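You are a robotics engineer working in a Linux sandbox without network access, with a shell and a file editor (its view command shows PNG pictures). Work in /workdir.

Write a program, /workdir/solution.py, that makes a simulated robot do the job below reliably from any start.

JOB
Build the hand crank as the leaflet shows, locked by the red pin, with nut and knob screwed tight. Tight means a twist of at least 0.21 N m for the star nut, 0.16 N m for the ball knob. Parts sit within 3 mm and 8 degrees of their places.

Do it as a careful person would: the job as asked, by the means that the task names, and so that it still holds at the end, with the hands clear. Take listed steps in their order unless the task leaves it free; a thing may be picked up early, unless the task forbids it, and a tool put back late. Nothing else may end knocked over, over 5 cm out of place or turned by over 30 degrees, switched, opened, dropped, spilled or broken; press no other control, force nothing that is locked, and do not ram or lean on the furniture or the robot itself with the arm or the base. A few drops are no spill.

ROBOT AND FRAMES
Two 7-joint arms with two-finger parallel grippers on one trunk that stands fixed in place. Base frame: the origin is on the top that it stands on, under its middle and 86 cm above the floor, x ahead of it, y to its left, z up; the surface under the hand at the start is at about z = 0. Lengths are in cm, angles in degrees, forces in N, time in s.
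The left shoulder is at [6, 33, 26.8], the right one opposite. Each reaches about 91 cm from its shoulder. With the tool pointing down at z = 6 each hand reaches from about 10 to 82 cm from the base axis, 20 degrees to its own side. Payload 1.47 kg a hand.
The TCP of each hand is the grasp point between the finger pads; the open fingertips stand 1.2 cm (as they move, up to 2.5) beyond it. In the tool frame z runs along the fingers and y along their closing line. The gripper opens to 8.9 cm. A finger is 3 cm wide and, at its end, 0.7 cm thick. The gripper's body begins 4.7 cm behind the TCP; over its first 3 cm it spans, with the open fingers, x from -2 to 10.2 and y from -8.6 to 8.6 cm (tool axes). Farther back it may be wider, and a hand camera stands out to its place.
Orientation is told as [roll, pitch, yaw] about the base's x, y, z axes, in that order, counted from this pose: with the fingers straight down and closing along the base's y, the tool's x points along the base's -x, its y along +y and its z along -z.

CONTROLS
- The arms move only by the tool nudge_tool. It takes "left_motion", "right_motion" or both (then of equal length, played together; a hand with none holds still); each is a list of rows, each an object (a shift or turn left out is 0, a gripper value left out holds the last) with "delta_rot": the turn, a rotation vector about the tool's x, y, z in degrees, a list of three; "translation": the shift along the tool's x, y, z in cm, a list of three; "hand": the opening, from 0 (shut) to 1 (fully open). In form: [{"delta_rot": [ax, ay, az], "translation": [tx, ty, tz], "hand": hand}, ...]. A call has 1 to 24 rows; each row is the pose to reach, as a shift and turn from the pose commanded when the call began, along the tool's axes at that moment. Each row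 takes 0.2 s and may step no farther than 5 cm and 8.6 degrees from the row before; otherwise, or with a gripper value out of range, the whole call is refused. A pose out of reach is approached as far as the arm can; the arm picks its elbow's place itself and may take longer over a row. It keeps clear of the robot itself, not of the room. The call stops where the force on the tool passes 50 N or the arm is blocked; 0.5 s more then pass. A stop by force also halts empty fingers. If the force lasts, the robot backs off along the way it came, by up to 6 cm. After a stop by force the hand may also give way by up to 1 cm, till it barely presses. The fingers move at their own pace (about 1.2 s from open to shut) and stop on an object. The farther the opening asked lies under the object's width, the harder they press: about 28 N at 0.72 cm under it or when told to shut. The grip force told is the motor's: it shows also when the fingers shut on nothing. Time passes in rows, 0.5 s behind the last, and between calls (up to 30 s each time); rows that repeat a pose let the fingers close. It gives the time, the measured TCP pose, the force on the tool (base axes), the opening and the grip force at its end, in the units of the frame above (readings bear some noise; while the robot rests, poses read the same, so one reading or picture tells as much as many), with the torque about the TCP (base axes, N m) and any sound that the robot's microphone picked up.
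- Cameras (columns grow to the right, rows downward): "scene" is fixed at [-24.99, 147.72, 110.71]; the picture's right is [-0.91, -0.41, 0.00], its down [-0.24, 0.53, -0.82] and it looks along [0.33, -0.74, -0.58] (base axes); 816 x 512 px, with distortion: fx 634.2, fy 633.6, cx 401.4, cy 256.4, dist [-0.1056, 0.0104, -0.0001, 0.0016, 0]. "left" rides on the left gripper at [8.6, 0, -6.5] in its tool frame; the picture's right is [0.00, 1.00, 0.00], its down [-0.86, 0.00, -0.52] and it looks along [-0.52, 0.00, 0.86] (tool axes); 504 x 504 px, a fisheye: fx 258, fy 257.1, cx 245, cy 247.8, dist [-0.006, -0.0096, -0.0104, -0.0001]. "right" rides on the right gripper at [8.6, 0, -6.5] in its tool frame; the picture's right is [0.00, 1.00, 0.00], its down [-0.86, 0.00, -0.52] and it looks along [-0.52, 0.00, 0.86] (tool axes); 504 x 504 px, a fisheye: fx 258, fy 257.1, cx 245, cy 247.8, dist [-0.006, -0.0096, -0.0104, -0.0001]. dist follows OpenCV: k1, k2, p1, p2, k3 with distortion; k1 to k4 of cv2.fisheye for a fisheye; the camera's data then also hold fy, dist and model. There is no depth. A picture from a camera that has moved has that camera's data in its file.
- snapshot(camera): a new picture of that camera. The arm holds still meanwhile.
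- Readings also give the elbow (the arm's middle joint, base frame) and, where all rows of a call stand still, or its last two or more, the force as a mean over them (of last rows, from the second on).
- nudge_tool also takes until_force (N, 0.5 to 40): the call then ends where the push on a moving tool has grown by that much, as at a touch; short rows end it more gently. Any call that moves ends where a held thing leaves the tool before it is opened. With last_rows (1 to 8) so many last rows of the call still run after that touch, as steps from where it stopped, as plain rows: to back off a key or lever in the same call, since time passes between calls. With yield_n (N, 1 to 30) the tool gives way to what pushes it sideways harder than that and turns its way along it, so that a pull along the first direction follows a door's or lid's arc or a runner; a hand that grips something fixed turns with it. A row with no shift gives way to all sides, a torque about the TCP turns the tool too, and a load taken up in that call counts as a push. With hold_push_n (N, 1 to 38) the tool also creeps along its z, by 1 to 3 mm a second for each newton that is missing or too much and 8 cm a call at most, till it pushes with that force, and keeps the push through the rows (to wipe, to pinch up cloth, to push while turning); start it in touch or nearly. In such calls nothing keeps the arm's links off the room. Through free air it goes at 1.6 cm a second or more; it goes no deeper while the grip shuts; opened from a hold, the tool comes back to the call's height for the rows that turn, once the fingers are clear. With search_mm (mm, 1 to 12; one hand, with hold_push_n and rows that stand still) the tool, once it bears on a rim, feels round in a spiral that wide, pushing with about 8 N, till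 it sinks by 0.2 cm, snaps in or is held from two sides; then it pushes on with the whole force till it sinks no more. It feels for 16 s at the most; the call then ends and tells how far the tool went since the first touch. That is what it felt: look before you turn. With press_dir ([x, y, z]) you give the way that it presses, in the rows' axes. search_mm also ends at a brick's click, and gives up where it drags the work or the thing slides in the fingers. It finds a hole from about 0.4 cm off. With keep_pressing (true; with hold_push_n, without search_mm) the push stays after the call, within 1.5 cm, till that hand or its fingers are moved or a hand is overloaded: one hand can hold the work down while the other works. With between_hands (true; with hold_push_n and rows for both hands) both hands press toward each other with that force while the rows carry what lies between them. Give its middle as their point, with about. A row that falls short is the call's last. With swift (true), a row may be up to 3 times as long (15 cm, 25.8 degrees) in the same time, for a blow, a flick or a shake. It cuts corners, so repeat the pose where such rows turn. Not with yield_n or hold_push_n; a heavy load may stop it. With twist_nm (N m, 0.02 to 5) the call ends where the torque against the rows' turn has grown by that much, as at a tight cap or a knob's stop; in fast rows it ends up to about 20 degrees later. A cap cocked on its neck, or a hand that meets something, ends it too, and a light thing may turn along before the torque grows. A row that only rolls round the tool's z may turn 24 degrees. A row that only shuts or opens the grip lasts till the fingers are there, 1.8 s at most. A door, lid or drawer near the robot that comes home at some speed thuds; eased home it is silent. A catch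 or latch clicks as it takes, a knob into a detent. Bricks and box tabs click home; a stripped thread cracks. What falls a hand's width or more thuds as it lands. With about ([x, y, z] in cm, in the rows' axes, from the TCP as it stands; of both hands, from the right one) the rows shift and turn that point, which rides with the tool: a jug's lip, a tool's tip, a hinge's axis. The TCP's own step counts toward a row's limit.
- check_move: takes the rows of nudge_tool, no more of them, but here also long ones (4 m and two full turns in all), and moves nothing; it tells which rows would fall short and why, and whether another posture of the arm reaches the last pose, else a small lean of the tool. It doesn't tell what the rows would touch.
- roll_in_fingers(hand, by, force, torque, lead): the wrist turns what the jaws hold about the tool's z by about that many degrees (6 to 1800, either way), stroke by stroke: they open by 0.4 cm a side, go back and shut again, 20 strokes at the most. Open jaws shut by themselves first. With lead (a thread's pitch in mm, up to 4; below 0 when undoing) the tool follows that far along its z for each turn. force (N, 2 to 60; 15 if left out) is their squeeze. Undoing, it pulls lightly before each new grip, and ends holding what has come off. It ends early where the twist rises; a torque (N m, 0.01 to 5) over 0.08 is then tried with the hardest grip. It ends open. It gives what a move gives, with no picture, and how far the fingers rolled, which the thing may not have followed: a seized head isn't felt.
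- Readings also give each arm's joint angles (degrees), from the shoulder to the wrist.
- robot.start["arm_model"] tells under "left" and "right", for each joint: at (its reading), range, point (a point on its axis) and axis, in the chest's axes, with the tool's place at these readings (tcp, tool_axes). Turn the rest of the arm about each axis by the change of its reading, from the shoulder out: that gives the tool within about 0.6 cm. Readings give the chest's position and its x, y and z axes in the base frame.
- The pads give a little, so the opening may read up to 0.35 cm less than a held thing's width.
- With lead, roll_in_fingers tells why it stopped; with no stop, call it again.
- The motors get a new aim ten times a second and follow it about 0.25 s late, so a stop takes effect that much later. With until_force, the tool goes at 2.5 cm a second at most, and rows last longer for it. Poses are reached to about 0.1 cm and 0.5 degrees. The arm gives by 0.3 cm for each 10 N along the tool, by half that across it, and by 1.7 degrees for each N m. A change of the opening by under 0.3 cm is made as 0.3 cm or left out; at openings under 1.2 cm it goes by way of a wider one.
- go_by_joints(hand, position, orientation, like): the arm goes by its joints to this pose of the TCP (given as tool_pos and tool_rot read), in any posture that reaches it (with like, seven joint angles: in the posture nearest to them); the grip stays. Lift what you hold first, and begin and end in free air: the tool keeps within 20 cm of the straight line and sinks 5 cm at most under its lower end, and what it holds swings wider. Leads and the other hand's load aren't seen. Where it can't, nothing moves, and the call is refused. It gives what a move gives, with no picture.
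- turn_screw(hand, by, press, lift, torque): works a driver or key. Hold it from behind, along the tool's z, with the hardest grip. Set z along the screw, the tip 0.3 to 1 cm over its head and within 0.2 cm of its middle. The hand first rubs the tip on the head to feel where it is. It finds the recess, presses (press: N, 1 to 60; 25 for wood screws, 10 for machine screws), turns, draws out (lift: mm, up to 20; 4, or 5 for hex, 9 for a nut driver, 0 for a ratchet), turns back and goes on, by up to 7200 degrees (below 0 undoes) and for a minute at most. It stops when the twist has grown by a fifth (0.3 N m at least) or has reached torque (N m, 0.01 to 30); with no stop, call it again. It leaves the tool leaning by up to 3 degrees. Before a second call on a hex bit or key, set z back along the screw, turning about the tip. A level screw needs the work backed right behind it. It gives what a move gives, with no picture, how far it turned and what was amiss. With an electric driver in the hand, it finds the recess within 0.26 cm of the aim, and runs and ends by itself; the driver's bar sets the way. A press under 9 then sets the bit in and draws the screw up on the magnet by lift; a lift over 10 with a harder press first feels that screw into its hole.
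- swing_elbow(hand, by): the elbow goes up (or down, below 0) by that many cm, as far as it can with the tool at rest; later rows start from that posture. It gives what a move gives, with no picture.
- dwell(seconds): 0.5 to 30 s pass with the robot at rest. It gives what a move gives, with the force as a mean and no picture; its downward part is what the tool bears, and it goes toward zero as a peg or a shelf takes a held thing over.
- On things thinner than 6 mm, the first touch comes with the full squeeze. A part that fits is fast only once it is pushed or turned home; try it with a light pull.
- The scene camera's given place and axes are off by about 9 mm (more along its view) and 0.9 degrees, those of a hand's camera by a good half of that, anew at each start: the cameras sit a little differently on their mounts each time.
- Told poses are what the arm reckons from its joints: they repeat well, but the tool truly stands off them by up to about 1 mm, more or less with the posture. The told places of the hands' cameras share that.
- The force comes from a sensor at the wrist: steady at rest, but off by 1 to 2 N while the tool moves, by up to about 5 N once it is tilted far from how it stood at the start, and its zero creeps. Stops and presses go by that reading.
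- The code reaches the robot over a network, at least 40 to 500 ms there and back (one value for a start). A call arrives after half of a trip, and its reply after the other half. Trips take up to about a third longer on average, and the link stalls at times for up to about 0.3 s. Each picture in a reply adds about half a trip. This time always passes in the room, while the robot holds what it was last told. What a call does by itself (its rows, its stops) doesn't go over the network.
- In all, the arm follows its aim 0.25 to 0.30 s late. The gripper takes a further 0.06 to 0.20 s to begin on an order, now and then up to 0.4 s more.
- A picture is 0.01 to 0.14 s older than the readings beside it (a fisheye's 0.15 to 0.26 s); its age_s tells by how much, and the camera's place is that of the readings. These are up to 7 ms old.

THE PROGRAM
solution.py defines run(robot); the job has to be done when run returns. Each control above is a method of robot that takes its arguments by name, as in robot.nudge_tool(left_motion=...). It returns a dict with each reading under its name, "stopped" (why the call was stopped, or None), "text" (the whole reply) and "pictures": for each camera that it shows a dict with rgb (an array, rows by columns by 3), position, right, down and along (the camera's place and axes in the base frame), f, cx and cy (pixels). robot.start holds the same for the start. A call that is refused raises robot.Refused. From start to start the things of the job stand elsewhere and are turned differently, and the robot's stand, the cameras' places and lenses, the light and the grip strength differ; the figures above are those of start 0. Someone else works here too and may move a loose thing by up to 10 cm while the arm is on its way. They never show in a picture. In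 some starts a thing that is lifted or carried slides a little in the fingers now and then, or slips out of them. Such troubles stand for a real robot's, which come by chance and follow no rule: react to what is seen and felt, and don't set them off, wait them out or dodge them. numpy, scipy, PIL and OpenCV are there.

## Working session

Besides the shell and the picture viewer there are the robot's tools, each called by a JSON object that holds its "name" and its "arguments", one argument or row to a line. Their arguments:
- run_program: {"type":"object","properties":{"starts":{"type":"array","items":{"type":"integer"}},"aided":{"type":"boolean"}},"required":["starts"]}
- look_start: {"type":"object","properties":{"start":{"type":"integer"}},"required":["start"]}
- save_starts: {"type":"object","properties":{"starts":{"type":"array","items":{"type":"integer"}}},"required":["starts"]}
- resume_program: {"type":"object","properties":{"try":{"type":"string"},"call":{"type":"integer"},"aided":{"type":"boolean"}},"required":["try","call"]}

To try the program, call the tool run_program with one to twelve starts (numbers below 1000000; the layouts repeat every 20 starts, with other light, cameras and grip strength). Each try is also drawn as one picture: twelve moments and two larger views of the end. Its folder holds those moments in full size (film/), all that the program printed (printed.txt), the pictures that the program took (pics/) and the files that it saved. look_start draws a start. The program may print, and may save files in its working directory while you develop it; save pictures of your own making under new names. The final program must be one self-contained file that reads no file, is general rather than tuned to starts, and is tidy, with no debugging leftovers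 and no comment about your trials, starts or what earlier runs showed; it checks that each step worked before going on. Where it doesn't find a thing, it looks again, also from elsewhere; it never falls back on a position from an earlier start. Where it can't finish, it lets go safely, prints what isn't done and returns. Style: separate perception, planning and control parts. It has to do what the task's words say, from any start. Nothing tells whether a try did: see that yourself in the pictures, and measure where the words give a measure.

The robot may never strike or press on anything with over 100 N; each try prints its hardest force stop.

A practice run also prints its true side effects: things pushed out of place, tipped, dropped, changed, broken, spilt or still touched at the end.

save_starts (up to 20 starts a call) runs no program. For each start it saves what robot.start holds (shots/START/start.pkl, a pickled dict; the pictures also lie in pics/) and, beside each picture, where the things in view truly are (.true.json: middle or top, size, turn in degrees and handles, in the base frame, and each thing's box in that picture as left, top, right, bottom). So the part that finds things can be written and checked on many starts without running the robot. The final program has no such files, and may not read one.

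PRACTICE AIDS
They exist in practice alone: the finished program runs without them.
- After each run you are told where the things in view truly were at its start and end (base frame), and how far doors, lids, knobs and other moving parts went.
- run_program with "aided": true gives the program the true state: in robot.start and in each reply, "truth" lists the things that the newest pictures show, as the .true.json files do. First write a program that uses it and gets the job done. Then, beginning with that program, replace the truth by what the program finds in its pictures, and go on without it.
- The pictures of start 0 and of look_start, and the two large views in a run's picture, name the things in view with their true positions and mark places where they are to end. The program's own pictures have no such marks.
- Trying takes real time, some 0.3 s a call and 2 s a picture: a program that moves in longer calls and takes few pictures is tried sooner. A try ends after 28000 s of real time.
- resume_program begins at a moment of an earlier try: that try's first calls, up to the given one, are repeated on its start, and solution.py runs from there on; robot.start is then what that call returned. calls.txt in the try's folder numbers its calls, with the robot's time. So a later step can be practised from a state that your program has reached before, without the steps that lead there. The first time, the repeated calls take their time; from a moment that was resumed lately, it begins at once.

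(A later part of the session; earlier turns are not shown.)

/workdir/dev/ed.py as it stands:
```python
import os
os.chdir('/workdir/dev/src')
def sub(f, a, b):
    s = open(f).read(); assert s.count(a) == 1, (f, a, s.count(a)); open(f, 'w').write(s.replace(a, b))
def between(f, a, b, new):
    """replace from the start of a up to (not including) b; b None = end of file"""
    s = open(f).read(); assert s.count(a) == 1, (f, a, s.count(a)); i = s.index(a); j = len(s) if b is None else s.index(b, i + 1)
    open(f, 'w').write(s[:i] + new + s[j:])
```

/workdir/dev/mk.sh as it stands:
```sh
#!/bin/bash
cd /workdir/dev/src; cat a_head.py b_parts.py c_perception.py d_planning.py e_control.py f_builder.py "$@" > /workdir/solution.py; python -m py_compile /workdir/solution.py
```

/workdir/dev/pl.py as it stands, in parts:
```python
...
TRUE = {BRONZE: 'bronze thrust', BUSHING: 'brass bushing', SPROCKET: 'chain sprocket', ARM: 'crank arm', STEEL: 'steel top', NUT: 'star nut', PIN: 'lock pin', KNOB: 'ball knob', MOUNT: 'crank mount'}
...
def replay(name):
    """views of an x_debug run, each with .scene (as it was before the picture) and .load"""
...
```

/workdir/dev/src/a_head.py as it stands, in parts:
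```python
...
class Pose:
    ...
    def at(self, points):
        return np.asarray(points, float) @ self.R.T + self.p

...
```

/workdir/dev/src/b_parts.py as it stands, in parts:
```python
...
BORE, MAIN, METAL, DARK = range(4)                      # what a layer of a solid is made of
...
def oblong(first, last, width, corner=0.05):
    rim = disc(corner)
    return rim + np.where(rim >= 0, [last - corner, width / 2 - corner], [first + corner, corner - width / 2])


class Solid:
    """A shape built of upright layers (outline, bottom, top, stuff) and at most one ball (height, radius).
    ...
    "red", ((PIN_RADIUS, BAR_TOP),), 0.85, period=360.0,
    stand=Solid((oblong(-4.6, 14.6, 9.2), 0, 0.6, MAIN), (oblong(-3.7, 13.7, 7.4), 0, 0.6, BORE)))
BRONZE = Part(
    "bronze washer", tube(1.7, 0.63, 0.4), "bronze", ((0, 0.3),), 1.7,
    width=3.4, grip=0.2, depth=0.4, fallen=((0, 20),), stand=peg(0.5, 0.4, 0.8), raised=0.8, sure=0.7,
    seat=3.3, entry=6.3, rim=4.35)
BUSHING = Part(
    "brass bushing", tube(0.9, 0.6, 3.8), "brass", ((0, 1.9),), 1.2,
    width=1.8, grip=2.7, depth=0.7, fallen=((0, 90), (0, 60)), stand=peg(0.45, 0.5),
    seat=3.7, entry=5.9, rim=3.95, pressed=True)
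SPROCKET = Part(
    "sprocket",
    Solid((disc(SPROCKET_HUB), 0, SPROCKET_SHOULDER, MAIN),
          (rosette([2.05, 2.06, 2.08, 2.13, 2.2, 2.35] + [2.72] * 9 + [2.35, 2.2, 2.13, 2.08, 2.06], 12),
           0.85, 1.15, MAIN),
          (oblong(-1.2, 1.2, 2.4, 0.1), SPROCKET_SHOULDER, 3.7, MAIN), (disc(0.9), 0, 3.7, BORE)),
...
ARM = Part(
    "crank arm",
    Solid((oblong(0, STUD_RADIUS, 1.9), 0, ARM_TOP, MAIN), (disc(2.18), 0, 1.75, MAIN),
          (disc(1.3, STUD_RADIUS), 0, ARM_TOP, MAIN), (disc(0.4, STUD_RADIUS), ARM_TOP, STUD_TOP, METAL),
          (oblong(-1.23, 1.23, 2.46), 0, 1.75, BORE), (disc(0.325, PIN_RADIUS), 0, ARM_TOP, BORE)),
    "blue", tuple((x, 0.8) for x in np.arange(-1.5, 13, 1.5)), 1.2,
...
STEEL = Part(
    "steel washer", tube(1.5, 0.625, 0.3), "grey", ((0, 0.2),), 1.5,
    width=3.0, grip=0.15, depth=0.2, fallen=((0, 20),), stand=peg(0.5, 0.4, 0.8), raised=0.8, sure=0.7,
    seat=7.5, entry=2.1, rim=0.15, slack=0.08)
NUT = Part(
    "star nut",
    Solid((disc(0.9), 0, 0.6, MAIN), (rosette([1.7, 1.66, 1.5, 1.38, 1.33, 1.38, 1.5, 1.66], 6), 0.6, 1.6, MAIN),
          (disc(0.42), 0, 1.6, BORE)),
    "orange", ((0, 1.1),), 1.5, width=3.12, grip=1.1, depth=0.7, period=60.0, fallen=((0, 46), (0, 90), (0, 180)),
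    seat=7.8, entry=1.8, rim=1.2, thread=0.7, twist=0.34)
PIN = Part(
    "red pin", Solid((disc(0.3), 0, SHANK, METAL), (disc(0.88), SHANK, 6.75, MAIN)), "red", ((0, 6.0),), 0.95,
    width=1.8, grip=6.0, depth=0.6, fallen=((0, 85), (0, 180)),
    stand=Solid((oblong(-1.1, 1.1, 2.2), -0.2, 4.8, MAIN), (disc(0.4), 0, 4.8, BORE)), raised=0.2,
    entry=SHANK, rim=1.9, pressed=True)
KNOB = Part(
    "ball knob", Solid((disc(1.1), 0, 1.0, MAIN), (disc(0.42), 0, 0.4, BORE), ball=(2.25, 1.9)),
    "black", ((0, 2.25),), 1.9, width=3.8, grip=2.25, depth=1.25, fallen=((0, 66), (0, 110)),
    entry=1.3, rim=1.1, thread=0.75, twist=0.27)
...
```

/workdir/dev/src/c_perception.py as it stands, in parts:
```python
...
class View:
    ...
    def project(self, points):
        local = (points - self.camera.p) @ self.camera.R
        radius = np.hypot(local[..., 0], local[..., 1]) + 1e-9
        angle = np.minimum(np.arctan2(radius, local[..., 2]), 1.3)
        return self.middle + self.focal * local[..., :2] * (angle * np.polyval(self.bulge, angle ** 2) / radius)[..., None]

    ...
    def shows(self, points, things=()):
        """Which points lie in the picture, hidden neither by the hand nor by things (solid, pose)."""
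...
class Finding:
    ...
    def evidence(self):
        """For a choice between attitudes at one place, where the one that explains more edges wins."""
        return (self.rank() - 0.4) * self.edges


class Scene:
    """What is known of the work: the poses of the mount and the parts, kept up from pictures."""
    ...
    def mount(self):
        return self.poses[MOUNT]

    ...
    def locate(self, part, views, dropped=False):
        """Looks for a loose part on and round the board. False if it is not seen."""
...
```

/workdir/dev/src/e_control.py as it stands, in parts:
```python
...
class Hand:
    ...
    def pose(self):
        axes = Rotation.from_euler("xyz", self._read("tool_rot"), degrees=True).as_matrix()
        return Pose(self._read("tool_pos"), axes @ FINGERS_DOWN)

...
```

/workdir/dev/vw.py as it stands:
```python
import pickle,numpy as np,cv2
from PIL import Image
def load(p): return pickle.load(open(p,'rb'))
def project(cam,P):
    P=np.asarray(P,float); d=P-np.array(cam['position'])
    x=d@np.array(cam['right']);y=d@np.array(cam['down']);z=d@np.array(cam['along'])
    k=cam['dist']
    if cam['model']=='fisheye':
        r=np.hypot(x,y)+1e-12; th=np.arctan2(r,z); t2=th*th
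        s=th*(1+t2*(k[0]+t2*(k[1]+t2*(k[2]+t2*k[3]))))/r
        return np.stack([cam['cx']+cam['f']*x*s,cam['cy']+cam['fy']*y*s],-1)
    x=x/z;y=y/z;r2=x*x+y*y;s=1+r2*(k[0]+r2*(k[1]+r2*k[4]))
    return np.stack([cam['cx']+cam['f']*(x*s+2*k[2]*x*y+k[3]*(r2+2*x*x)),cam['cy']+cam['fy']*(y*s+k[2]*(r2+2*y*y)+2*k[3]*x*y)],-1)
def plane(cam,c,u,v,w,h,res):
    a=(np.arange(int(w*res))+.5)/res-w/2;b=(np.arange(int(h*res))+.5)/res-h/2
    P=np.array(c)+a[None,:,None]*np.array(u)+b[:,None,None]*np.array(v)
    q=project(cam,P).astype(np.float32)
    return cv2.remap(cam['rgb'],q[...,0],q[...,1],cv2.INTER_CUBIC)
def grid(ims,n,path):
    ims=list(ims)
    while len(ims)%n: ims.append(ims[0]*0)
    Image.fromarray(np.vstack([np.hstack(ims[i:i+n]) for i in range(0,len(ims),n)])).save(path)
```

```bash
cd /workdir/dev; cat src/f_builder.py; cat pl.py t7.py t10.py
```

```text
@dataclass
class Load:
    """A part in the fingers."""
    part: Part
    origin: Pose        # where it was picked up
    hold: Pose          # its pose in the tool's frame
    seen: Pose          # that pose as one picture alone shows it; a change in this tells of a slide


class Builder:
    """Fits the parts one after another, and checks each before it goes on."""

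    ATTEMPTS = 10
    STRAIGHT = 2.5      # a part is pressed or screwed only in fingers that lean less than this from its axis

    def __init__(self, robot):
        self.robot, self.hand = robot, Hand(robot, "left")
        self.fitter = Fitter(self.hand)
        self.scene = self.planner = self.load = None
        self.dropped = set()

    # Looking

    def look(self):
        view = View(self.hand.picture(), self.hand.pose, self.hand.gap)
        if self.scene:
            self.scene.correct([view])
        return view

    def look_from(self, poses):
        self.rise()
        self.hand.open(FULL_GAP)
        views = []
        for pose in poses:
            self.hand.move(pose)
            views.append(self.look())
        return views

    def survey(self):
        """Clears the view, calibrates the camera, and finds the mount and the parts."""
        Hand(self.robot, "right").move(PARKED)
        self.hand.move(lookouts(LOOKOUTS[0])[0].at_height(28))
        views = self.look_from(lookouts(LOOKOUTS[0]))
        try:
            self.scene = Scene(views)
        except Trouble:
            views += self.look_from(lookouts(LOOKOUTS[1]))
            self.scene = Scene(views)
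        self.planner = Planner(self.scene, self.hand.shoulder, self.hand.reaches)
        self.scene.set_board(self.feel_board(), views)
        for part in LEAFLET_ORDER:
            self.scene.locate(part, views)

    def feel_board(self):
        """The board's height, from a touch on the mount's bar."""
        hand, mount = self.hand, self.scene.mount
        hand.open(1.0)
        spot = Pose(mount.at([9.8, 0, BAR_TOP + finger_length(1.0)]), tool_axes(mount.yaw))
        self.travel(spot.shifted(UP * 1.4))
        if not hand.feel(spot.shifted(-UP * 1.4), 0.06, 2.0):
            raise Trouble("the mount was not felt where it was seen")
        return hand.pose.p[2] - finger_length(hand.gap) - BAR_TOP

    def inspect(self, part):
        """Looks at a part's seat. True if the part is on it, or on the way down to it."""
        scene = self.scene
        views = self.look_from(seat_lookouts(seat_pose(part, scene.poses), scene.mount))
        if not scene.track_mount(views):
            raise Trouble("the mount is not where it was")
        if ARM in scene.fitted and not scene.track_arm(views):
            raise Trouble("the crank arm is not seen on the spindle")
        return scene.inspect(part, views)

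    def search(self, part):
        """Looks for a part at its seat, then all round; other parts that have moved are found anew too."""
        scene = self.scene
        if part in self.dropped and self.inspect(part):
            return
        for group in LOOKOUTS:
            views = self.look_from(lookouts(group))
            scene.track_mount(views)
            for other in LEAFLET_ORDER[LEAFLET_ORDER.index(part) + 1:]:
                if other not in scene.fitted and not (other in scene.poses and scene.confirm(other, views)):
                    scene.locate(other, views)
            if scene.locate(part, views, part in self.dropped):
                return
        raise Trouble("it is nowhere to be seen")

    # Moving parts about

    def way_to(self, goal):
        load = [self.load.hold.at(self.load.part.solid.skin)] if self.load else []
        return overpass(self.hand.aim, goal, self.scene.board, self.hand.shoulder, load)

    def rise(self):
        """Draws the hand up out of the work, and stands it upright if it leans far."""
        if self.scene:
            for pose in self.way_to(self.hand.aim)[:2]:
                self.hand.move(pose, 1.5)

    def travel(self, goal):
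        """Goes up, over the work, and carefully down to the goal."""
        hand = self.hand
        way = self.way_to(goal)
        for pose in way:
            hand.move(pose, 1.5 if pose is way[0] else 2.5)
        if way[-1].p[2] > goal.p[2] + 0.01 and hand.feel(goal, 1.0, 6.0):
            raise Trouble("something is in the hand's way")
        hand.settle(goal)

    def pick(self, part, plan):
        """Grips a part as planned, after a last look at it from close by."""
        hand, scene, gap = self.hand, self.scene, part.width + OPEN_BY
        scene.poses[part], grasp = plan.origin, plan.origin @ plan.hold.inverse()
        lift = plan.origin.at(part.solid.skin)[:, 2].max() + 1.0 - grasp.at(finger_corners(gap))[:, 2].min()
        self.planner.failed.append(grasp)
        hand.open(gap)
        self.travel(grasp.shifted(UP * lift))
        if not scene.on_seat(part, plan.origin) and not scene.confirm(part, [self.look()]):
            raise Trouble("it is no longer where it was")
        grasp = scene.poses[part] @ plan.hold.inverse()
        hand.settle(grasp.shifted(UP * lift))
        if hand.feel(grasp, 0.25, 4.0):
            if hand.pose.p[2] > grasp.p[2] + 0.3:
                raise Trouble("the fingers met something beside it")
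            grasp = grasp.at_height(hand.pose.p[2] + 0.1)
        hand.settle(grasp)
        hand.shut()
        if abs(hand.gap - part.width) > 0.4:
            hand.open(gap)
            raise Trouble("the fingers missed it")
        view = self.look()
        scene.poses[part] = view.tool @ squared(part, view.tool.inverse() @ scene.poses[part])
        scene.confirm(part, [view], 0.2)
        origin = scene.poses.pop(part)
        hold = squared(part, view.tool.inverse() @ origin)
        self.load = Load(part, origin, hold, scene.in_hand(part, hold, view)[0])
        self.dropped.add(part)
        self.planner.failed.pop()

    def check_hold(self, view):
        """Follows a slide of the part in the fingers."""
        load = self.load
        if abs(self.hand.gap - load.part.width) > 0.6:
            raise Slipped("it is no longer in the fingers")
        seen, match = self.scene.in_hand(load.part, load.seen, view, slid=True)
        if match < 0.5:
            raise Trouble("it is not seen in the fingers as it should be")
        if np.linalg.norm(seen.p - load.seen.p) > 0.13 or angle_between(seen.axis, load.seen.axis) > 3.5:
            load.hold, load.seen = squared(load.part, seen @ load.seen.inverse() @ load.hold), seen

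    def release(self):
        part, hold, self.load = self.load.part, self.load.hold, None
        self.scene.poses[part] = self.hand.pose @ hold
        self.hand.open(part.width + 1.2)
        self.rise()

    def put_down(self, goal):
        tool = goal @ self.load.hold.inverse()
        self.travel(tool.shifted(UP * (2.0 + SHANK * (self.load.part is PIN))))
        self.hand.feel(tool.shifted(-UP * 0.8), 0.2)
        self.release()

    def free_hand(self):
        """Leaves a held part on its way down to its seat, or else where it came from, and draws back."""
        hand, load = self.hand, self.load
        if load and self.scene.on_seat(load.part, hand.pose @ load.hold):
            self.release()
        elif load:
            try:
                self.put_down(load.origin)
            except Slipped:
                self.load = None
            except Trouble:
                hand.feel(hand.aim.at_height(self.scene.board), 0.5)
                self.release()
        self.rise()

    # Fitting

    def aim(self, spin):
        """Brings the held part over its seat, as a picture shows both; gives the part's goal."""
        scene, load = self.scene, self.load

        def over(height):
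            return seat_pose(load.part, scene.poses) @ spin @ Pose(UP * (load.part.entry + height)) @ load.hold.inverse()

        self.travel(over(1.6))
        view = self.look()
        self.check_hold(view)
        held = (load.part.solid, view.tool @ load.hold)
        scene.track_mount([view], held)
        if load.part in (PIN, KNOB):
            scene.track_arm([view], held)
        self.hand.settle(over(1.6))
        self.hand.settle(over(0.5))
        return seat_pose(load.part, scene.poses) @ spin

    def height_over(self, goal):
        return ((self.hand.pose @ self.load.hold).p - goal.p) @ goal.axis

    def lower(self, goal):
        """Feels the held part down towards its goal, and round any rim on the way. True once it is on."""
        hand, part, hold = self.hand, self.load.part, self.load.hold
        for searches in range(4):
            hand.feel(hand.aim.shifted(-goal.axis * (max(self.height_over(goal) - part.thread, 0) + 0.5)), 0.12)
            height = self.height_over(goal)
            fingers_bear = part is STEEL and hold_lean(hold) > 8 and height < 1.0
            if height < max(part.thread + part.slack, part.rim - 0.15) or fingers_bear or searches == 3:
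                break
            self.fitter.find_hole(hold, goal)
        return self.height_over(goal) < part.entry - 0.25

    def press(self, goal, zero):
        """Presses the held part home; the sprocket with the fingertips on its shoulder."""
        hand, load = self.hand, self.load
        if load.part is SPROCKET:
            hand.open(SPROCKET.width + 0.5)
            hand.settle(Pose(hand.pose.p, (goal @ load.hold.inverse()).R))
            zero = hand.force
            hand.feel(hand.aim.shifted(-UP * (self.height_over(goal) + 0.8)), 0.08, 2.0)
            hand.shut()
            load.hold = Pose([0, 0, finger_length(SPROCKET.width) + SPROCKET_SHOULDER], load.hold.R)
        tool = goal @ load.hold.inverse()
        self.fitter.press_home(tool.R, 3.0, zero, tool.p[2])

    def screw(self):
        """Screws the held part down. True if it then holds its torque."""
        part = self.load.part
        self.fitter.screw_down(part, self.hand.pose)
        return self.fitter.tighten(part) > 0.9 * part.twist

    def attempt(self, part):
        """One go at a part from where it is. True if it then sits in its place, and tight if it is screwed."""
        hand, scene = self.hand, self.scene
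        if part not in scene.poses:
            self.search(part)
        begun = scene.on_seat(part, scene.poses[part])
        if begun and scene.at_home(part) and not part.twist:
            return True
        plan = self.planner.to_seat(part, hand.aim)
        if not plan:
            self.rearrange(part)
            return False
        spin = seat_pose(part, scene.poses).inverse() @ plan.goal
        self.pick(part, plan)
        goal = plan.goal
        if begun and not (part.pressed or part.twist):
            hand.settle(goal.shifted(UP * (self.height_over(goal) + 0.4)) @ self.load.hold.inverse())
        for tries in range(3):
            if tries or not begun:
                goal = self.aim(spin)
            zero = hand.force
            if self.lower(goal):
                break
        else:
            raise Trouble("it does not go on")
        straight, tight = hold_lean(self.load.hold) < self.STRAIGHT, not part.twist
        if straight and part.pressed and part.slack < self.height_over(goal) < part.rim:
            self.press(goal, zero)
        if straight and part.twist:
            tight = self.screw()
        felt = not part.twist and abs(self.height_over(goal)) < 0.22
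        self.release()
        if not self.inspect(part):
            raise Trouble("it is not seen on its seat")
        return tight and scene.at_home(part, felt)

    def rearrange(self, part):
        """Sets a part down so that it is easier to take to its seat."""
        plan = self.planner.to_better_rest(part, self.hand.aim)
        if not plan:
            raise Trouble("it can't be gripped where it lies")
        self.pick(part, plan)
        self.put_down(plan.goal)
        del self.scene.poses[part]

    def install(self, part):
        for _ in range(self.ATTEMPTS):
            try:
                if self.attempt(part):
                    return
            except Trouble as trouble:
                print(f"{part.name}: {trouble}")
                if isinstance(trouble, Slipped):
                    self.load = None
                self.free_hand()
                self.scene.poses.pop(part, None)
        raise Trouble(f"the {part.name} could not be fitted")

    def align_arm(self):
        """Centres the crank arm over the red hole by closing the fingers on its bar. True if it had to."""
        hand, scene = self.hand, self.scene
        for tries in range(16):
            off = wrap(scene.poses[ARM].yaw - scene.mount.yaw)
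            if abs(off) < (0.8 if tries < 2 else 1.6):
                return tries > 0
            step = np.clip(off, -12, 12)
            bar = scene.poses[ARM].turned(UP * -step)
            hand.open(4.0 + 0.36 * abs(step))
            self.travel(Pose(bar.at([9.3, 0, 0.2 + finger_length(1.9)]), tool_axes(bar.yaw)))
            hand.open(1.8)
            hand.open(4.0)
            self.inspect(ARM)
        raise Trouble("the crank arm could not be turned over the red hole")

    def build(self):
        self.survey()
        for part in LEAFLET_ORDER:
            turned = part in (STEEL, PIN) and self.align_arm()
            self.install(part)
            self.scene.fitted.append(part)
            if part is PIN and turned:
                self.install(NUT)
        if not (self.inspect(PIN) and self.scene.at_home(PIN)):
            self.install(PIN)

    def finish(self):
        """Lets go, takes the hand away, and tells what is left undone."""
        try:
            if self.scene:
                self.free_hand()
                self.look_from(lookouts(LOOKOUTS[0])[1:2])
        except (Trouble, self.robot.Refused) as trouble:
            print(f"The hand could not be taken away: {trouble}")
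        undone = [part.name for part in LEAFLET_ORDER if not (self.scene and part in self.scene.fitted)]
        print("Not fitted: " + ", ".join(undone) if undone else "The crank is built, locked and screwed tight.")


def run(robot):
    builder = Builder(robot)
    try:
        builder.build()
    except (Trouble, robot.Refused) as trouble:
        print(f"Stopped: {trouble}")
    finally:
        builder.finish()
import sys,time,pickle,os
src=''.join(open('/workdir/dev/src/'+f).read() for f in ['a_head.py','b_parts.py','c_perception.py','d_planning.py'])
exec(compile(src,'src','exec'))
from rl import run as loadrun
from vw import grid
np.set_printoptions(precision=2,suppress=True,linewidth=160)
TRUE = {BRONZE: 'bronze thrust', BUSHING: 'brass bushing', SPROCKET: 'chain sprocket', ARM: 'crank arm', STEEL: 'steel top', NUT: 'star nut', PIN: 'lock pin', KNOB: 'ball knob', MOUNT: 'crank mount'}
H={BRONZE:.4,BUSHING:3.8,SPROCKET:3.7,ARM:0,STEEL:.3,NUT:1.6,PIN:6.8,KNOB:4.1,MOUNT:0}
def true_pose(part, truth):
    for t in truth:
        if TRUE[part] in t['name']:
            P = Pose.upright(t['centre'], t['yaw'])
            if part is ARM: P = P @ Pose(R=turn(EY * t['tilt']))
            return P @ Pose({ARM: [-5.8, 0, -1.25], MOUNT: [-5, 0, -4.8]}.get(part, [0, 0, -H[part] / 2]))
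def views(name):
    L=loadrun('/workdir/runs/'+name); V=[]
    for l in L:
        v=View(l['cam'],Pose(*l['tool']),l['gap']); v.tag=l['tag']; v.truth=l['truth']; V.append(v)
    return V
def calibrated(name):
    V=views(name); S=[v for v in V if v.tag=='survey']
    f='/workdir/dev/cal_'+name+'.pkl'
    if os.path.exists(f): C=Pose(*pickle.load(open(f,'rb')))
    else:
        C=calibrate(S,3.3)
        for v in S: v.camera=v.told@C
        T=true_pose(MOUNT,S[1].truth)
        m,q=fit(MOUNT,T,S,[.3,.3,.6,0,0,2]); dz=T.p[2]-m.p[2]
        print('cal',C.p,turn_vector(C.R),'mount',m.p-T.p,round(m.yaw,2),q)
        C=C.shifted(S[0].told.R.T@UP*dz); pickle.dump((C.p,C.R),open(f,'wb'))
    for v in V: v.camera=v.told@C
    return V
def overlay(v,part,pose,others=(),size=400,pad=1.25,col=(0,255,0),text=''):
    c=v.project(pose.at(part.solid.skin)); mid=(c.min(0)+c.max(0))/2; r=max((c.max(0)-c.min(0)).max()/2*pad,15); k=size/2/r
    M=np.array([[k,0,size/2-k*mid[0]],[0,k,size/2-k*mid[1]]])
    im=cv2.warpAffine(v.rgb,M,(size,size),flags=cv2.INTER_CUBIC)
    im=np.uint8(255*(im/255)**.7)
    O=Outline(part,pose,[v],others)
    if O.samples:
        sc=O.matches(pose)
        for q,c in zip(v.project(pose.at(O.samples[0][1]))*k+M[:,2],sc): cv2.circle(im,tuple(np.int32(q*16)),18,(int(255*(1-c)),int(255*c),int(255*(1-c))),-1,cv2.LINE_AA,4)
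    cv2.putText(im,text,(3,14),0,.45,(255,255,0),1)
    return im
RUNS=['027_start7','028_start0','028_start2','028_start3','028_start9']
BY={p.name:p for p in [MOUNT,*LEAFLET_ORDER]}
def replay(name):
    """views of an x_debug run, each with .scene (as it was before the picture) and .load"""
    L=loadrun('/workdir/runs/'+name); V=[]
    first=next(l['scene'] for l in L if l['scene'])
    for l in L:
        v=View(l['cam'],Pose(*l['tool']),l['gap']); v.tag=l['tag']; v.truth=l['truth']; v.part=BY.get(l['part']); v.clock=l['clock']
        d=l['scene'] or first; s=Scene.__new__(Scene); s.mounting=Pose(*d['mounting']); s.poses={BY[k]:Pose(*P) for k,P in d['poses'].items()}
        s.fitted=[BY[k] for k in d['fitted']]; s.stands=[(BY[k].stand,Pose(p,R)) for k,p,R in d['stands']]
        v.scene=s; s.correct([v]); v.load=l['load'] and {k:Pose(*P) for k,P in l['load'].items()}; V.append(v)
    return V
from pl import *
for r in RUNS:
    S=views(r)[:8]; t=time.time(); sc=Scene(S); z=sc.board; sc.set_board(3.3,S); print(r,'z',round(z,2),'%.1f'%(time.time()-t))
    pl=Planner(sc,np.array([6,33,26.8]),lambda g:True)
    for p in LEAFLET_ORDER:
        T=[x for x in (true_pose(p,v.truth) for v in S) if x is not None][0]
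        t=time.time(); ok=sc.locate(p,S); P=sc.poses.get(p)
        print(' ',p.name,ok,P and ((P.p-T.p).round(2),round(P.tilt,1),round(wrap(P.yaw-T.yaw,p.period),1) if p.period else 0),'%.1f'%(time.time()-t))
    if r in (RUNS[0],RUNS[-1]):
      for p in LEAFLET_ORDER:
        t=time.time(); q=pl.to_seat(p,Pose([32,30,26],tool_axes(-90)))
        if q:
            g,u=q.origin@q.hold.inverse(),q.goal@q.hold.inverse()
            print('  plan',p.name,'lean %.0f grasp %s y%.0f release %s y%.0f'%(hold_lean(q.hold),g.p,tool_yaw(g.R),u.p,tool_yaw(u.R)),'%.1f'%(time.time()-t))
        else: print('  NO PLAN',p.name)
        sc.poses[p]=seat_pose(p,sc.poses)
from pl import *
# re-run locate on every search of the given runs, against the truth
CENTRE = {BRONZE: [0, 0, .2], BUSHING: [0, 0, 1.9], SPROCKET: [0, 0, 1.85], ARM: [5.8, 0, 1.25], STEEL: [0, 0, .15], NUT: [0, 0, .8], PIN: [0, 0, 3.4], KNOB: [0, 0, 2.07]}
only=[a for a in sys.argv[1:] if not a[0].isdigit()]
_f=Scene._find
def f(self,*a):
    r=_f(self,*a); f.all.append(round(r.sure,2)); return r
Scene._find=f; f.all=[]
def searches(name):
    V=replay(name); i=0; seen=set()
    while i<len(V):
        if V[i].tag=='look_from/search':
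            vs=V[i:i+8]; part=vs[0].part; t=[t for v in vs for t in v.truth if TRUE[part] in t['name']]
            key=(part,tuple(np.round(t[0]['centre'])),t[0]['tilt']//10) if t else None
            if key and key not in seen and (not only or any(o in part.name for o in only)): seen.add(key); yield i,part,vs,t[0]
            i+=8
        else: i+=1
if __name__=='__main__':
  for name in [a for a in sys.argv[1:] if a[0].isdigit()]:
    for i,part,vs,t in searches(name):
        s=vs[0].scene; f.all=[]; t0=time.time(); ok=s.locate(part,vs,True); P=s.poses.get(part)
        print(name[4:],i,part.name[:8],'true t%d'%t['tilt'],ok,*f.all,ok and 't%.0f d%s'%(P.tilt,P.at(CENTRE[part])-t['centre']),'%.0fs'%(time.time()-t0),flush=True)
```

```bash
cd /workdir/dev; time python t7.py 2>&1 | tail -70; cat rl.py; ls ../runs | tail -20
```

```text
027_start7 z 2.99 8.8
  bronze washer True (array([-0.  , -0.03, -0.05]), 0.0, 0) 1.2
  brass bushing True (array([ 0.03, -0.04, -0.02]), 0.0, 0) 1.0
  sprocket True (array([ 0.03, -0.05,  0.03]), 0.0, 0.0) 4.4
  crank arm True (array([ 0.01, -0.03,  0.03]), 0.0, 0.0) 1.5
  steel washer True (array([-0.02, -0.05, -0.  ]), 0.0, 0) 1.2
  star nut True (array([ 0.01, -0.05, -0.02]), 0.0, 0.0) 1.0
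  red pin True (array([-0.02, -0.07, -0.04]), 0.0, 0) 1.3
  ball knob True (array([-0.01, -0.07,  0.03]), 0.0, 0) 1.5
  plan bronze washer lean 7 grasp [21.8  38.24  6.42] y-90 release [31.32 26.21  8.97] y-90 0.2
  plan brass bushing lean 0 grasp [25.33 45.46  7.78] y-105 release [31.32 25.94 11.5 ] y-90 0.2
  plan sprocket lean 0 grasp [33.33 38.95  7.87] y-90 release [31.32 25.94 11.59] y-90 0.0
  plan crank arm lean 0 grasp [36.81  7.97  5.77] y-90 release [31.32 25.94 11.39] y-90 0.1
  plan steel washer lean 7 grasp [20.86 29.68  6.53] y-75 release [31.32 25.66 13.28] y-90 0.2
  plan star nut lean 0 grasp [21.31 11.95  6.14] y-90 release [31.32 25.94 13.96] y-90 0.1
  plan red pin lean 0 grasp [26.28 -3.57 11.36] y-90 release [31.31 19.44 12.85] y-90 0.2
  plan ball knob lean 0 grasp [23.29  3.93  6.69] y-90 release [31.31 13.44 13.51] y-90 0.2
028_start0 z 3.38 7.6
  bronze washer True (array([-0.14, -0.04, -0.03]), 0.0, 0) 1.1
  brass bushing True (array([-0.13, -0.04, -0.02]), 0.0, 0) 1.2
  sprocket True (array([-0.14, -0.04,  0.03]), 0.0, -0.2) 4.9
  crank arm True (array([-0.12, -0.02,  0.03]), 0.0, 0.2) 1.6
  steel washer True (array([-0.13, -0.02,  0.01]), 0.0, 0) 1.0
  star nut True (array([-0.1 , -0.02, -0.02]), 0.0, 0.1) 0.9
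  red pin True (array([-0.11, -0.04, -0.04]), 0.0, 0) 1.2
  ball knob True (array([-0.14, -0.04,  0.03]), 0.0, 0) 1.4
028_start2 z 3.92 8.4
  bronze washer True (array([-0.01,  0.12, -0.05]), 0.0, 0) 1.3
  brass bushing True (array([-0.03,  0.1 , -0.02]), 0.0, 0) 1.2
  sprocket True (array([-0.02,  0.16,  0.03]), 0.0, 0.1) 4.7
  crank arm True (array([0.06, 0.21, 0.03]), 0.0, 0.3) 1.6
  steel washer True (array([ 0.02,  0.13, -0.  ]), 0.0, 0) 1.0
  star nut True (array([ 0.11,  0.14, -0.02]), 0.0, 0.3) 1.4
  red pin True (array([ 0.12,  0.16, -0.05]), 0.0, 0) 1.2
  ball knob True (array([0.1 , 0.15, 0.03]), 0.0, 0) 1.4
028_start3 z 2.51 8.9
  bronze washer True (array([ 0.04,  0.07, -0.05]), 0.0, 0) 1.2
  brass bushing True (array([ 0.04,  0.06, -0.02]), 0.0, 0) 1.1
  sprocket True (array([0.02, 0.07, 0.03]), 0.0, 0.1) 4.6
  crank arm True (array([0.03, 0.11, 0.03]), 0.0, 0.2) 1.5
  steel washer True (array([0.03, 0.07, 0.01]), 0.0, 0) 1.2
  star nut True (array([ 0.05,  0.07, -0.02]), 0.0, -0.3) 1.0
  red pin True (array([ 0.06,  0.05, -0.06]), 0.0, 0) 1.2
  ball knob True (array([0.05, 0.09, 0.03]), 0.0, 0) 1.2
028_start9 z 3.77 8.3
  bronze washer True (array([ 0.06, -0.04, -0.02]), 0.0, 0) 1.1
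  brass bushing True (array([ 0.07, -0.05, -0.02]), 0.0, 0) 1.1
  sprocket True (array([ 0.07, -0.05,  0.03]), 0.0, 0.1) 4.7
  crank arm True (array([ 0.05, -0.06,  0.03]), 0.0, 0.0) 1.5
  steel washer True (array([ 0.04, -0.04,  0.01]), 0.0, 0) 0.9
  star nut True (array([ 0.06, -0.05, -0.02]), 0.0, 0.1) 1.0
  red pin True (array([ 0.02, -0.1 , -0.05]), 0.0, 0) 1.2
  ball knob True (array([ 0.05, -0.06,  0.03]), 0.0, 0) 1.1
  plan bronze washer lean 0 grasp [21.86 42.96  6.32] y-90 release [31.36 30.95  8.84] y-90 0.2
  plan brass bushing lean 0 grasp [25.37 50.45  7.78] y-75 release [31.36 30.95 11.5 ] y-90 0.1
  plan sprocket lean 0 grasp [33.37 43.95  7.87] y-90 release [31.36 30.95 11.59] y-90 0.0
  plan crank arm lean 0 grasp [36.85 12.94  5.77] y-90 release [31.36 30.95 11.39] y-90 0.1
  plan steel washer lean 7 grasp [20.98 35.21  6.54] y-120 release [31.36 31.24 13.28] y-90 0.2
  plan star nut lean 0 grasp [21.36 16.95  6.14] y-90 release [31.36 30.95 13.96] y-90 0.1
  plan red pin lean 0 grasp [26.32  1.4  11.35] y-90 release [31.35 24.45 12.85] y-90 0.2
  plan ball knob lean 0 grasp [23.35  8.94  6.69] y-90 release [31.35 18.45 13.51] y-90 0.2
import pickle,glob,numpy as np
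from PIL import Image
def run(d):
    L=pickle.load(open(d+'/log.pkl','rb'))
    P=sorted(glob.glob(d+'/pics/*_left.png'),key=lambda p:int(p.split('/')[-1].split('_')[0]))[1:]
    for l,p in zip(L,P):
        l['cam']['rgb']=np.array(Image.open(p).convert('RGB')); l['path']=p
    return L
028_start9
029_start7
030_start9
031_start2
031_start9
032_start2
033_start2
034_start2
035_start2
036_start2
037_start2
038_start2
039_start2
040_start2
041_start1
041_start10
041_start3
041_start4
041_start5
041_start7
real	1m56.243s
user	3m9.533s
sys	0m1.231s
```

```bash
cd /workdir/dev; cat > t12.py <<'EOF'
from pl import *
CENTRE = {BRONZE: [0, 0, .2], BUSHING: [0, 0, 1.9], SPROCKET: [0, 0, 1.85], ARM: [5.8, 0, 1.25], STEEL: [0, 0, .15], NUT: [0, 0, .8], PIN: [0, 0, 3.4], KNOB: [0, 0, 2.07]}
name,i=sys.argv[1],int(sys.argv[2])
V=replay(name); vs=V[i:i+8]; part=vs[0].part; t=[t for v in vs for t in v.truth if TRUE[part] in t['name']][0]; print(t)
_r=Scene._refine
def r(self,part,pose,views):
    f=_r(self,part,pose,views)
    if f.sure>0.45: print('start t%.0f'%pose.tilt,'->','t%.1f'%f.pose.tilt,f.pose.at(CENTRE[part])-t['centre'],'%.2f'%f.sure,f.edges,'%.0f'%f.evidence())
    return f
Scene._refine=r
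s=vs[0].scene; print(s.mount.p,[(p.p) for _,p in s.stands]); print(s.locate(part,vs,True), s.poses[part].at(CENTRE[part])-t['centre'])
EOF
python t12.py 041_start5 12
```

```text
{'name': 'bronze thrust washer', 'centre': [30.5, 29.7, 3.5], 'size': [3.4, 3.4, 0.4], 'yaw': -120.0, 'tilt': 180, 'foot_top_z': [3.3, 3.7]}
[36.32 26.06  3.34] [array([36.32, 26.02,  3.34]), array([26.79, 38.07,  4.14]), array([25.77, 30.04,  4.14]), array([31.3 , -3.51,  3.54])]
start t0 -> t0.0 [0.12 0.03 0.28] 0.96 375 223
start t0 -> t0.0 [0.12 0.03 0.28] 0.96 376 224
start t0 -> t0.0 [0.12 0.03 0.28] 0.96 377 225
start t20 -> t1.6 [0.1  0.05 0.06] 0.98 351 205
start t20 -> t1.8 [0.11 0.05 0.06] 0.98 349 204
start t20 -> t1.7 [0.1  0.05 0.06] 0.98 356 208
start t20 -> t1.6 [0.1  0.05 0.06] 0.98 354 207
start t20 -> t2.0 [0.1  0.05 0.07] 0.99 371 218
start t20 -> t1.5 [0.1  0.05 0.05] 0.98 354 207
start t0 -> t0.0 [0.12 0.03 0.28] 0.96 373 222
start t0 -> t0.0 [0.09 0.08 0.02] 1.00 347 222
start t20 -> t2.7 [0.1  0.09 0.1 ] 1.00 354 212
start t20 -> t3.6 [0.1  0.09 0.13] 1.00 356 212
start t20 -> t12.9 [0.11 0.1  0.41] 0.88 391 189
start t20 -> t5.9 [0.11 0.09 0.2 ] 0.99 346 202
start t20 -> t6.7 [0.1  0.09 0.23] 0.98 363 211
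start t20 -> t3.1 [0.1  0.09 0.11] 1.00 361 216
start t0 -> t0.0 [0.11 0.06 0.27] 0.99 370 232
start t0 -> t0.0 [0.11 0.03 0.25] 0.98 380 235
True [0.11 0.06 0.27]
```

```bash
cd /workdir/dev; cat > t13.py <<'EOF'
from pl import *
name,i=sys.argv[1],int(sys.argv[2])
V=replay(name); ims=[]
for v in V[i:i+8]:
    s=v.scene; c=s.mount.at([3,0,0.5])
    if not v.shows(c[None])[0]: continue
    q=v.project(c); k=4; M=np.array([[k,0,400-k*q[0]],[0,k,400-k*q[1]]])
    im=cv2.warpAffine(v.rgb,M,(800,800),flags=cv2.INTER_CUBIC); im=np.uint8(255*(im/255)**.7)
    for p in v.project(s.mount.at([[x,y,z] for x in np.arange(-4.6,14.7,1.2) for y in (-4.6,4.6) for z in (0,0.6)])): cv2.circle(im,tuple(np.int32(p*k+M[:,2])),2,(0,255,0),-1)
    ims.append(im)
from PIL import Image
Image.fromarray(np.hstack([ims[1],ims[-2]])).save('/tmp/o.png')
EOF
python t13.py 041_start5 12
```

```text
(no output)
```

View /tmp/o.png

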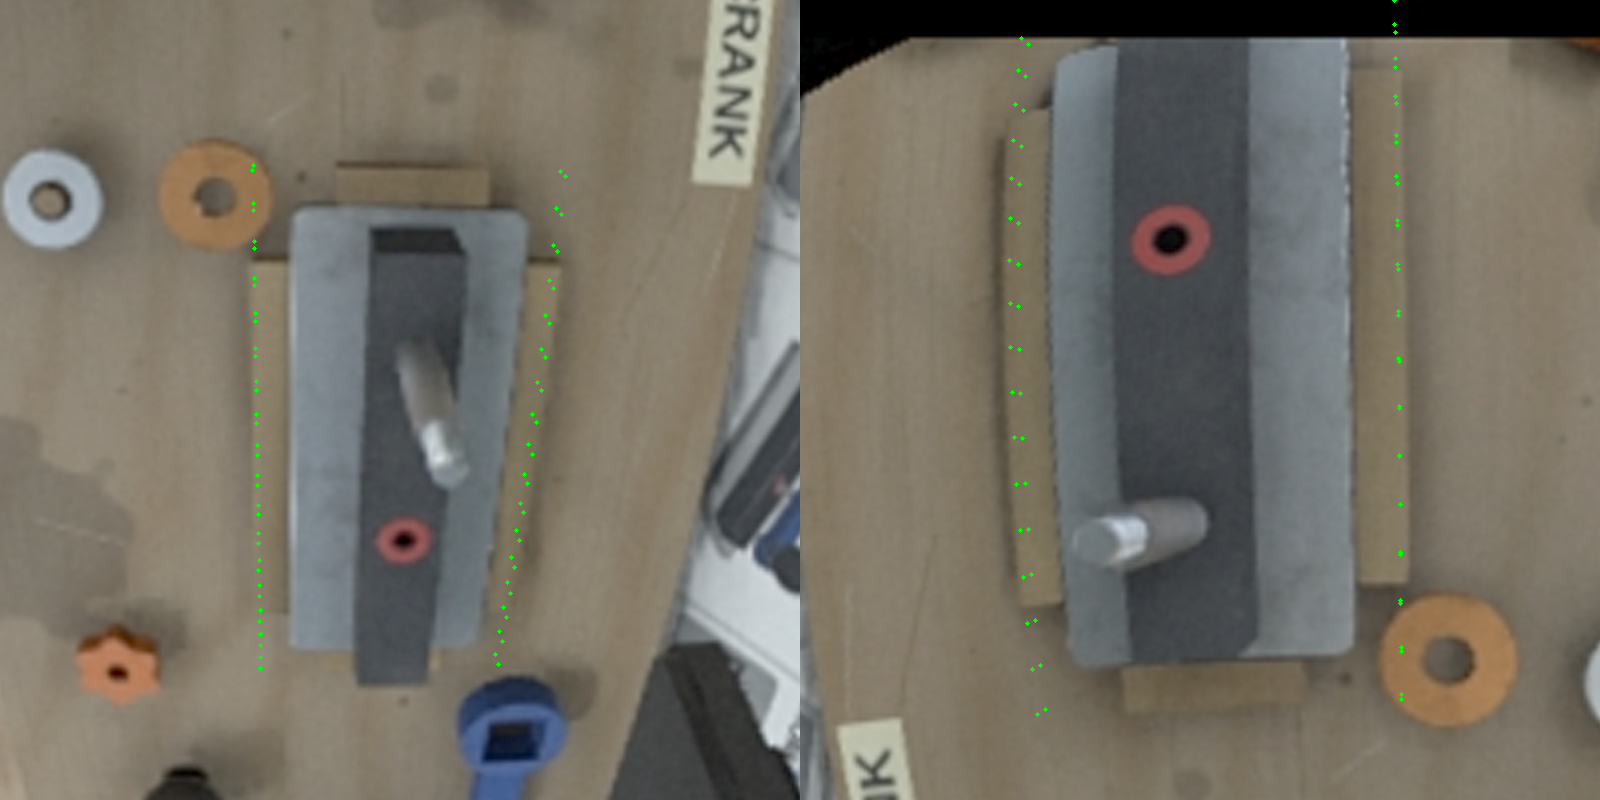

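```bash
cd /workdir/dev; python - <<'EOF'
from ed import *
sub('b_parts.py','''    stand=Solid((oblong(-4.6, 14.6, 9.2), 0, 0.6, MAIN), (oblong(-3.7, 13.7, 7.4), 0, 0.6, BORE)))''',
'''    stand=Solid((oblong(-1.8, 11.8, 9.3), 0, 0.6, MAIN), (oblong(-4.65, 14.65, 4.6), 0, 0.6, MAIN),
                (oblong(-3.7, 13.7, 7.4), 0, 0.6, BORE)))''')
EOF
python t12.py 041_start5 12 | tail -1; ./mk.sh x_debug.py
```

```text
True [0.08 0.08 0.02]
```

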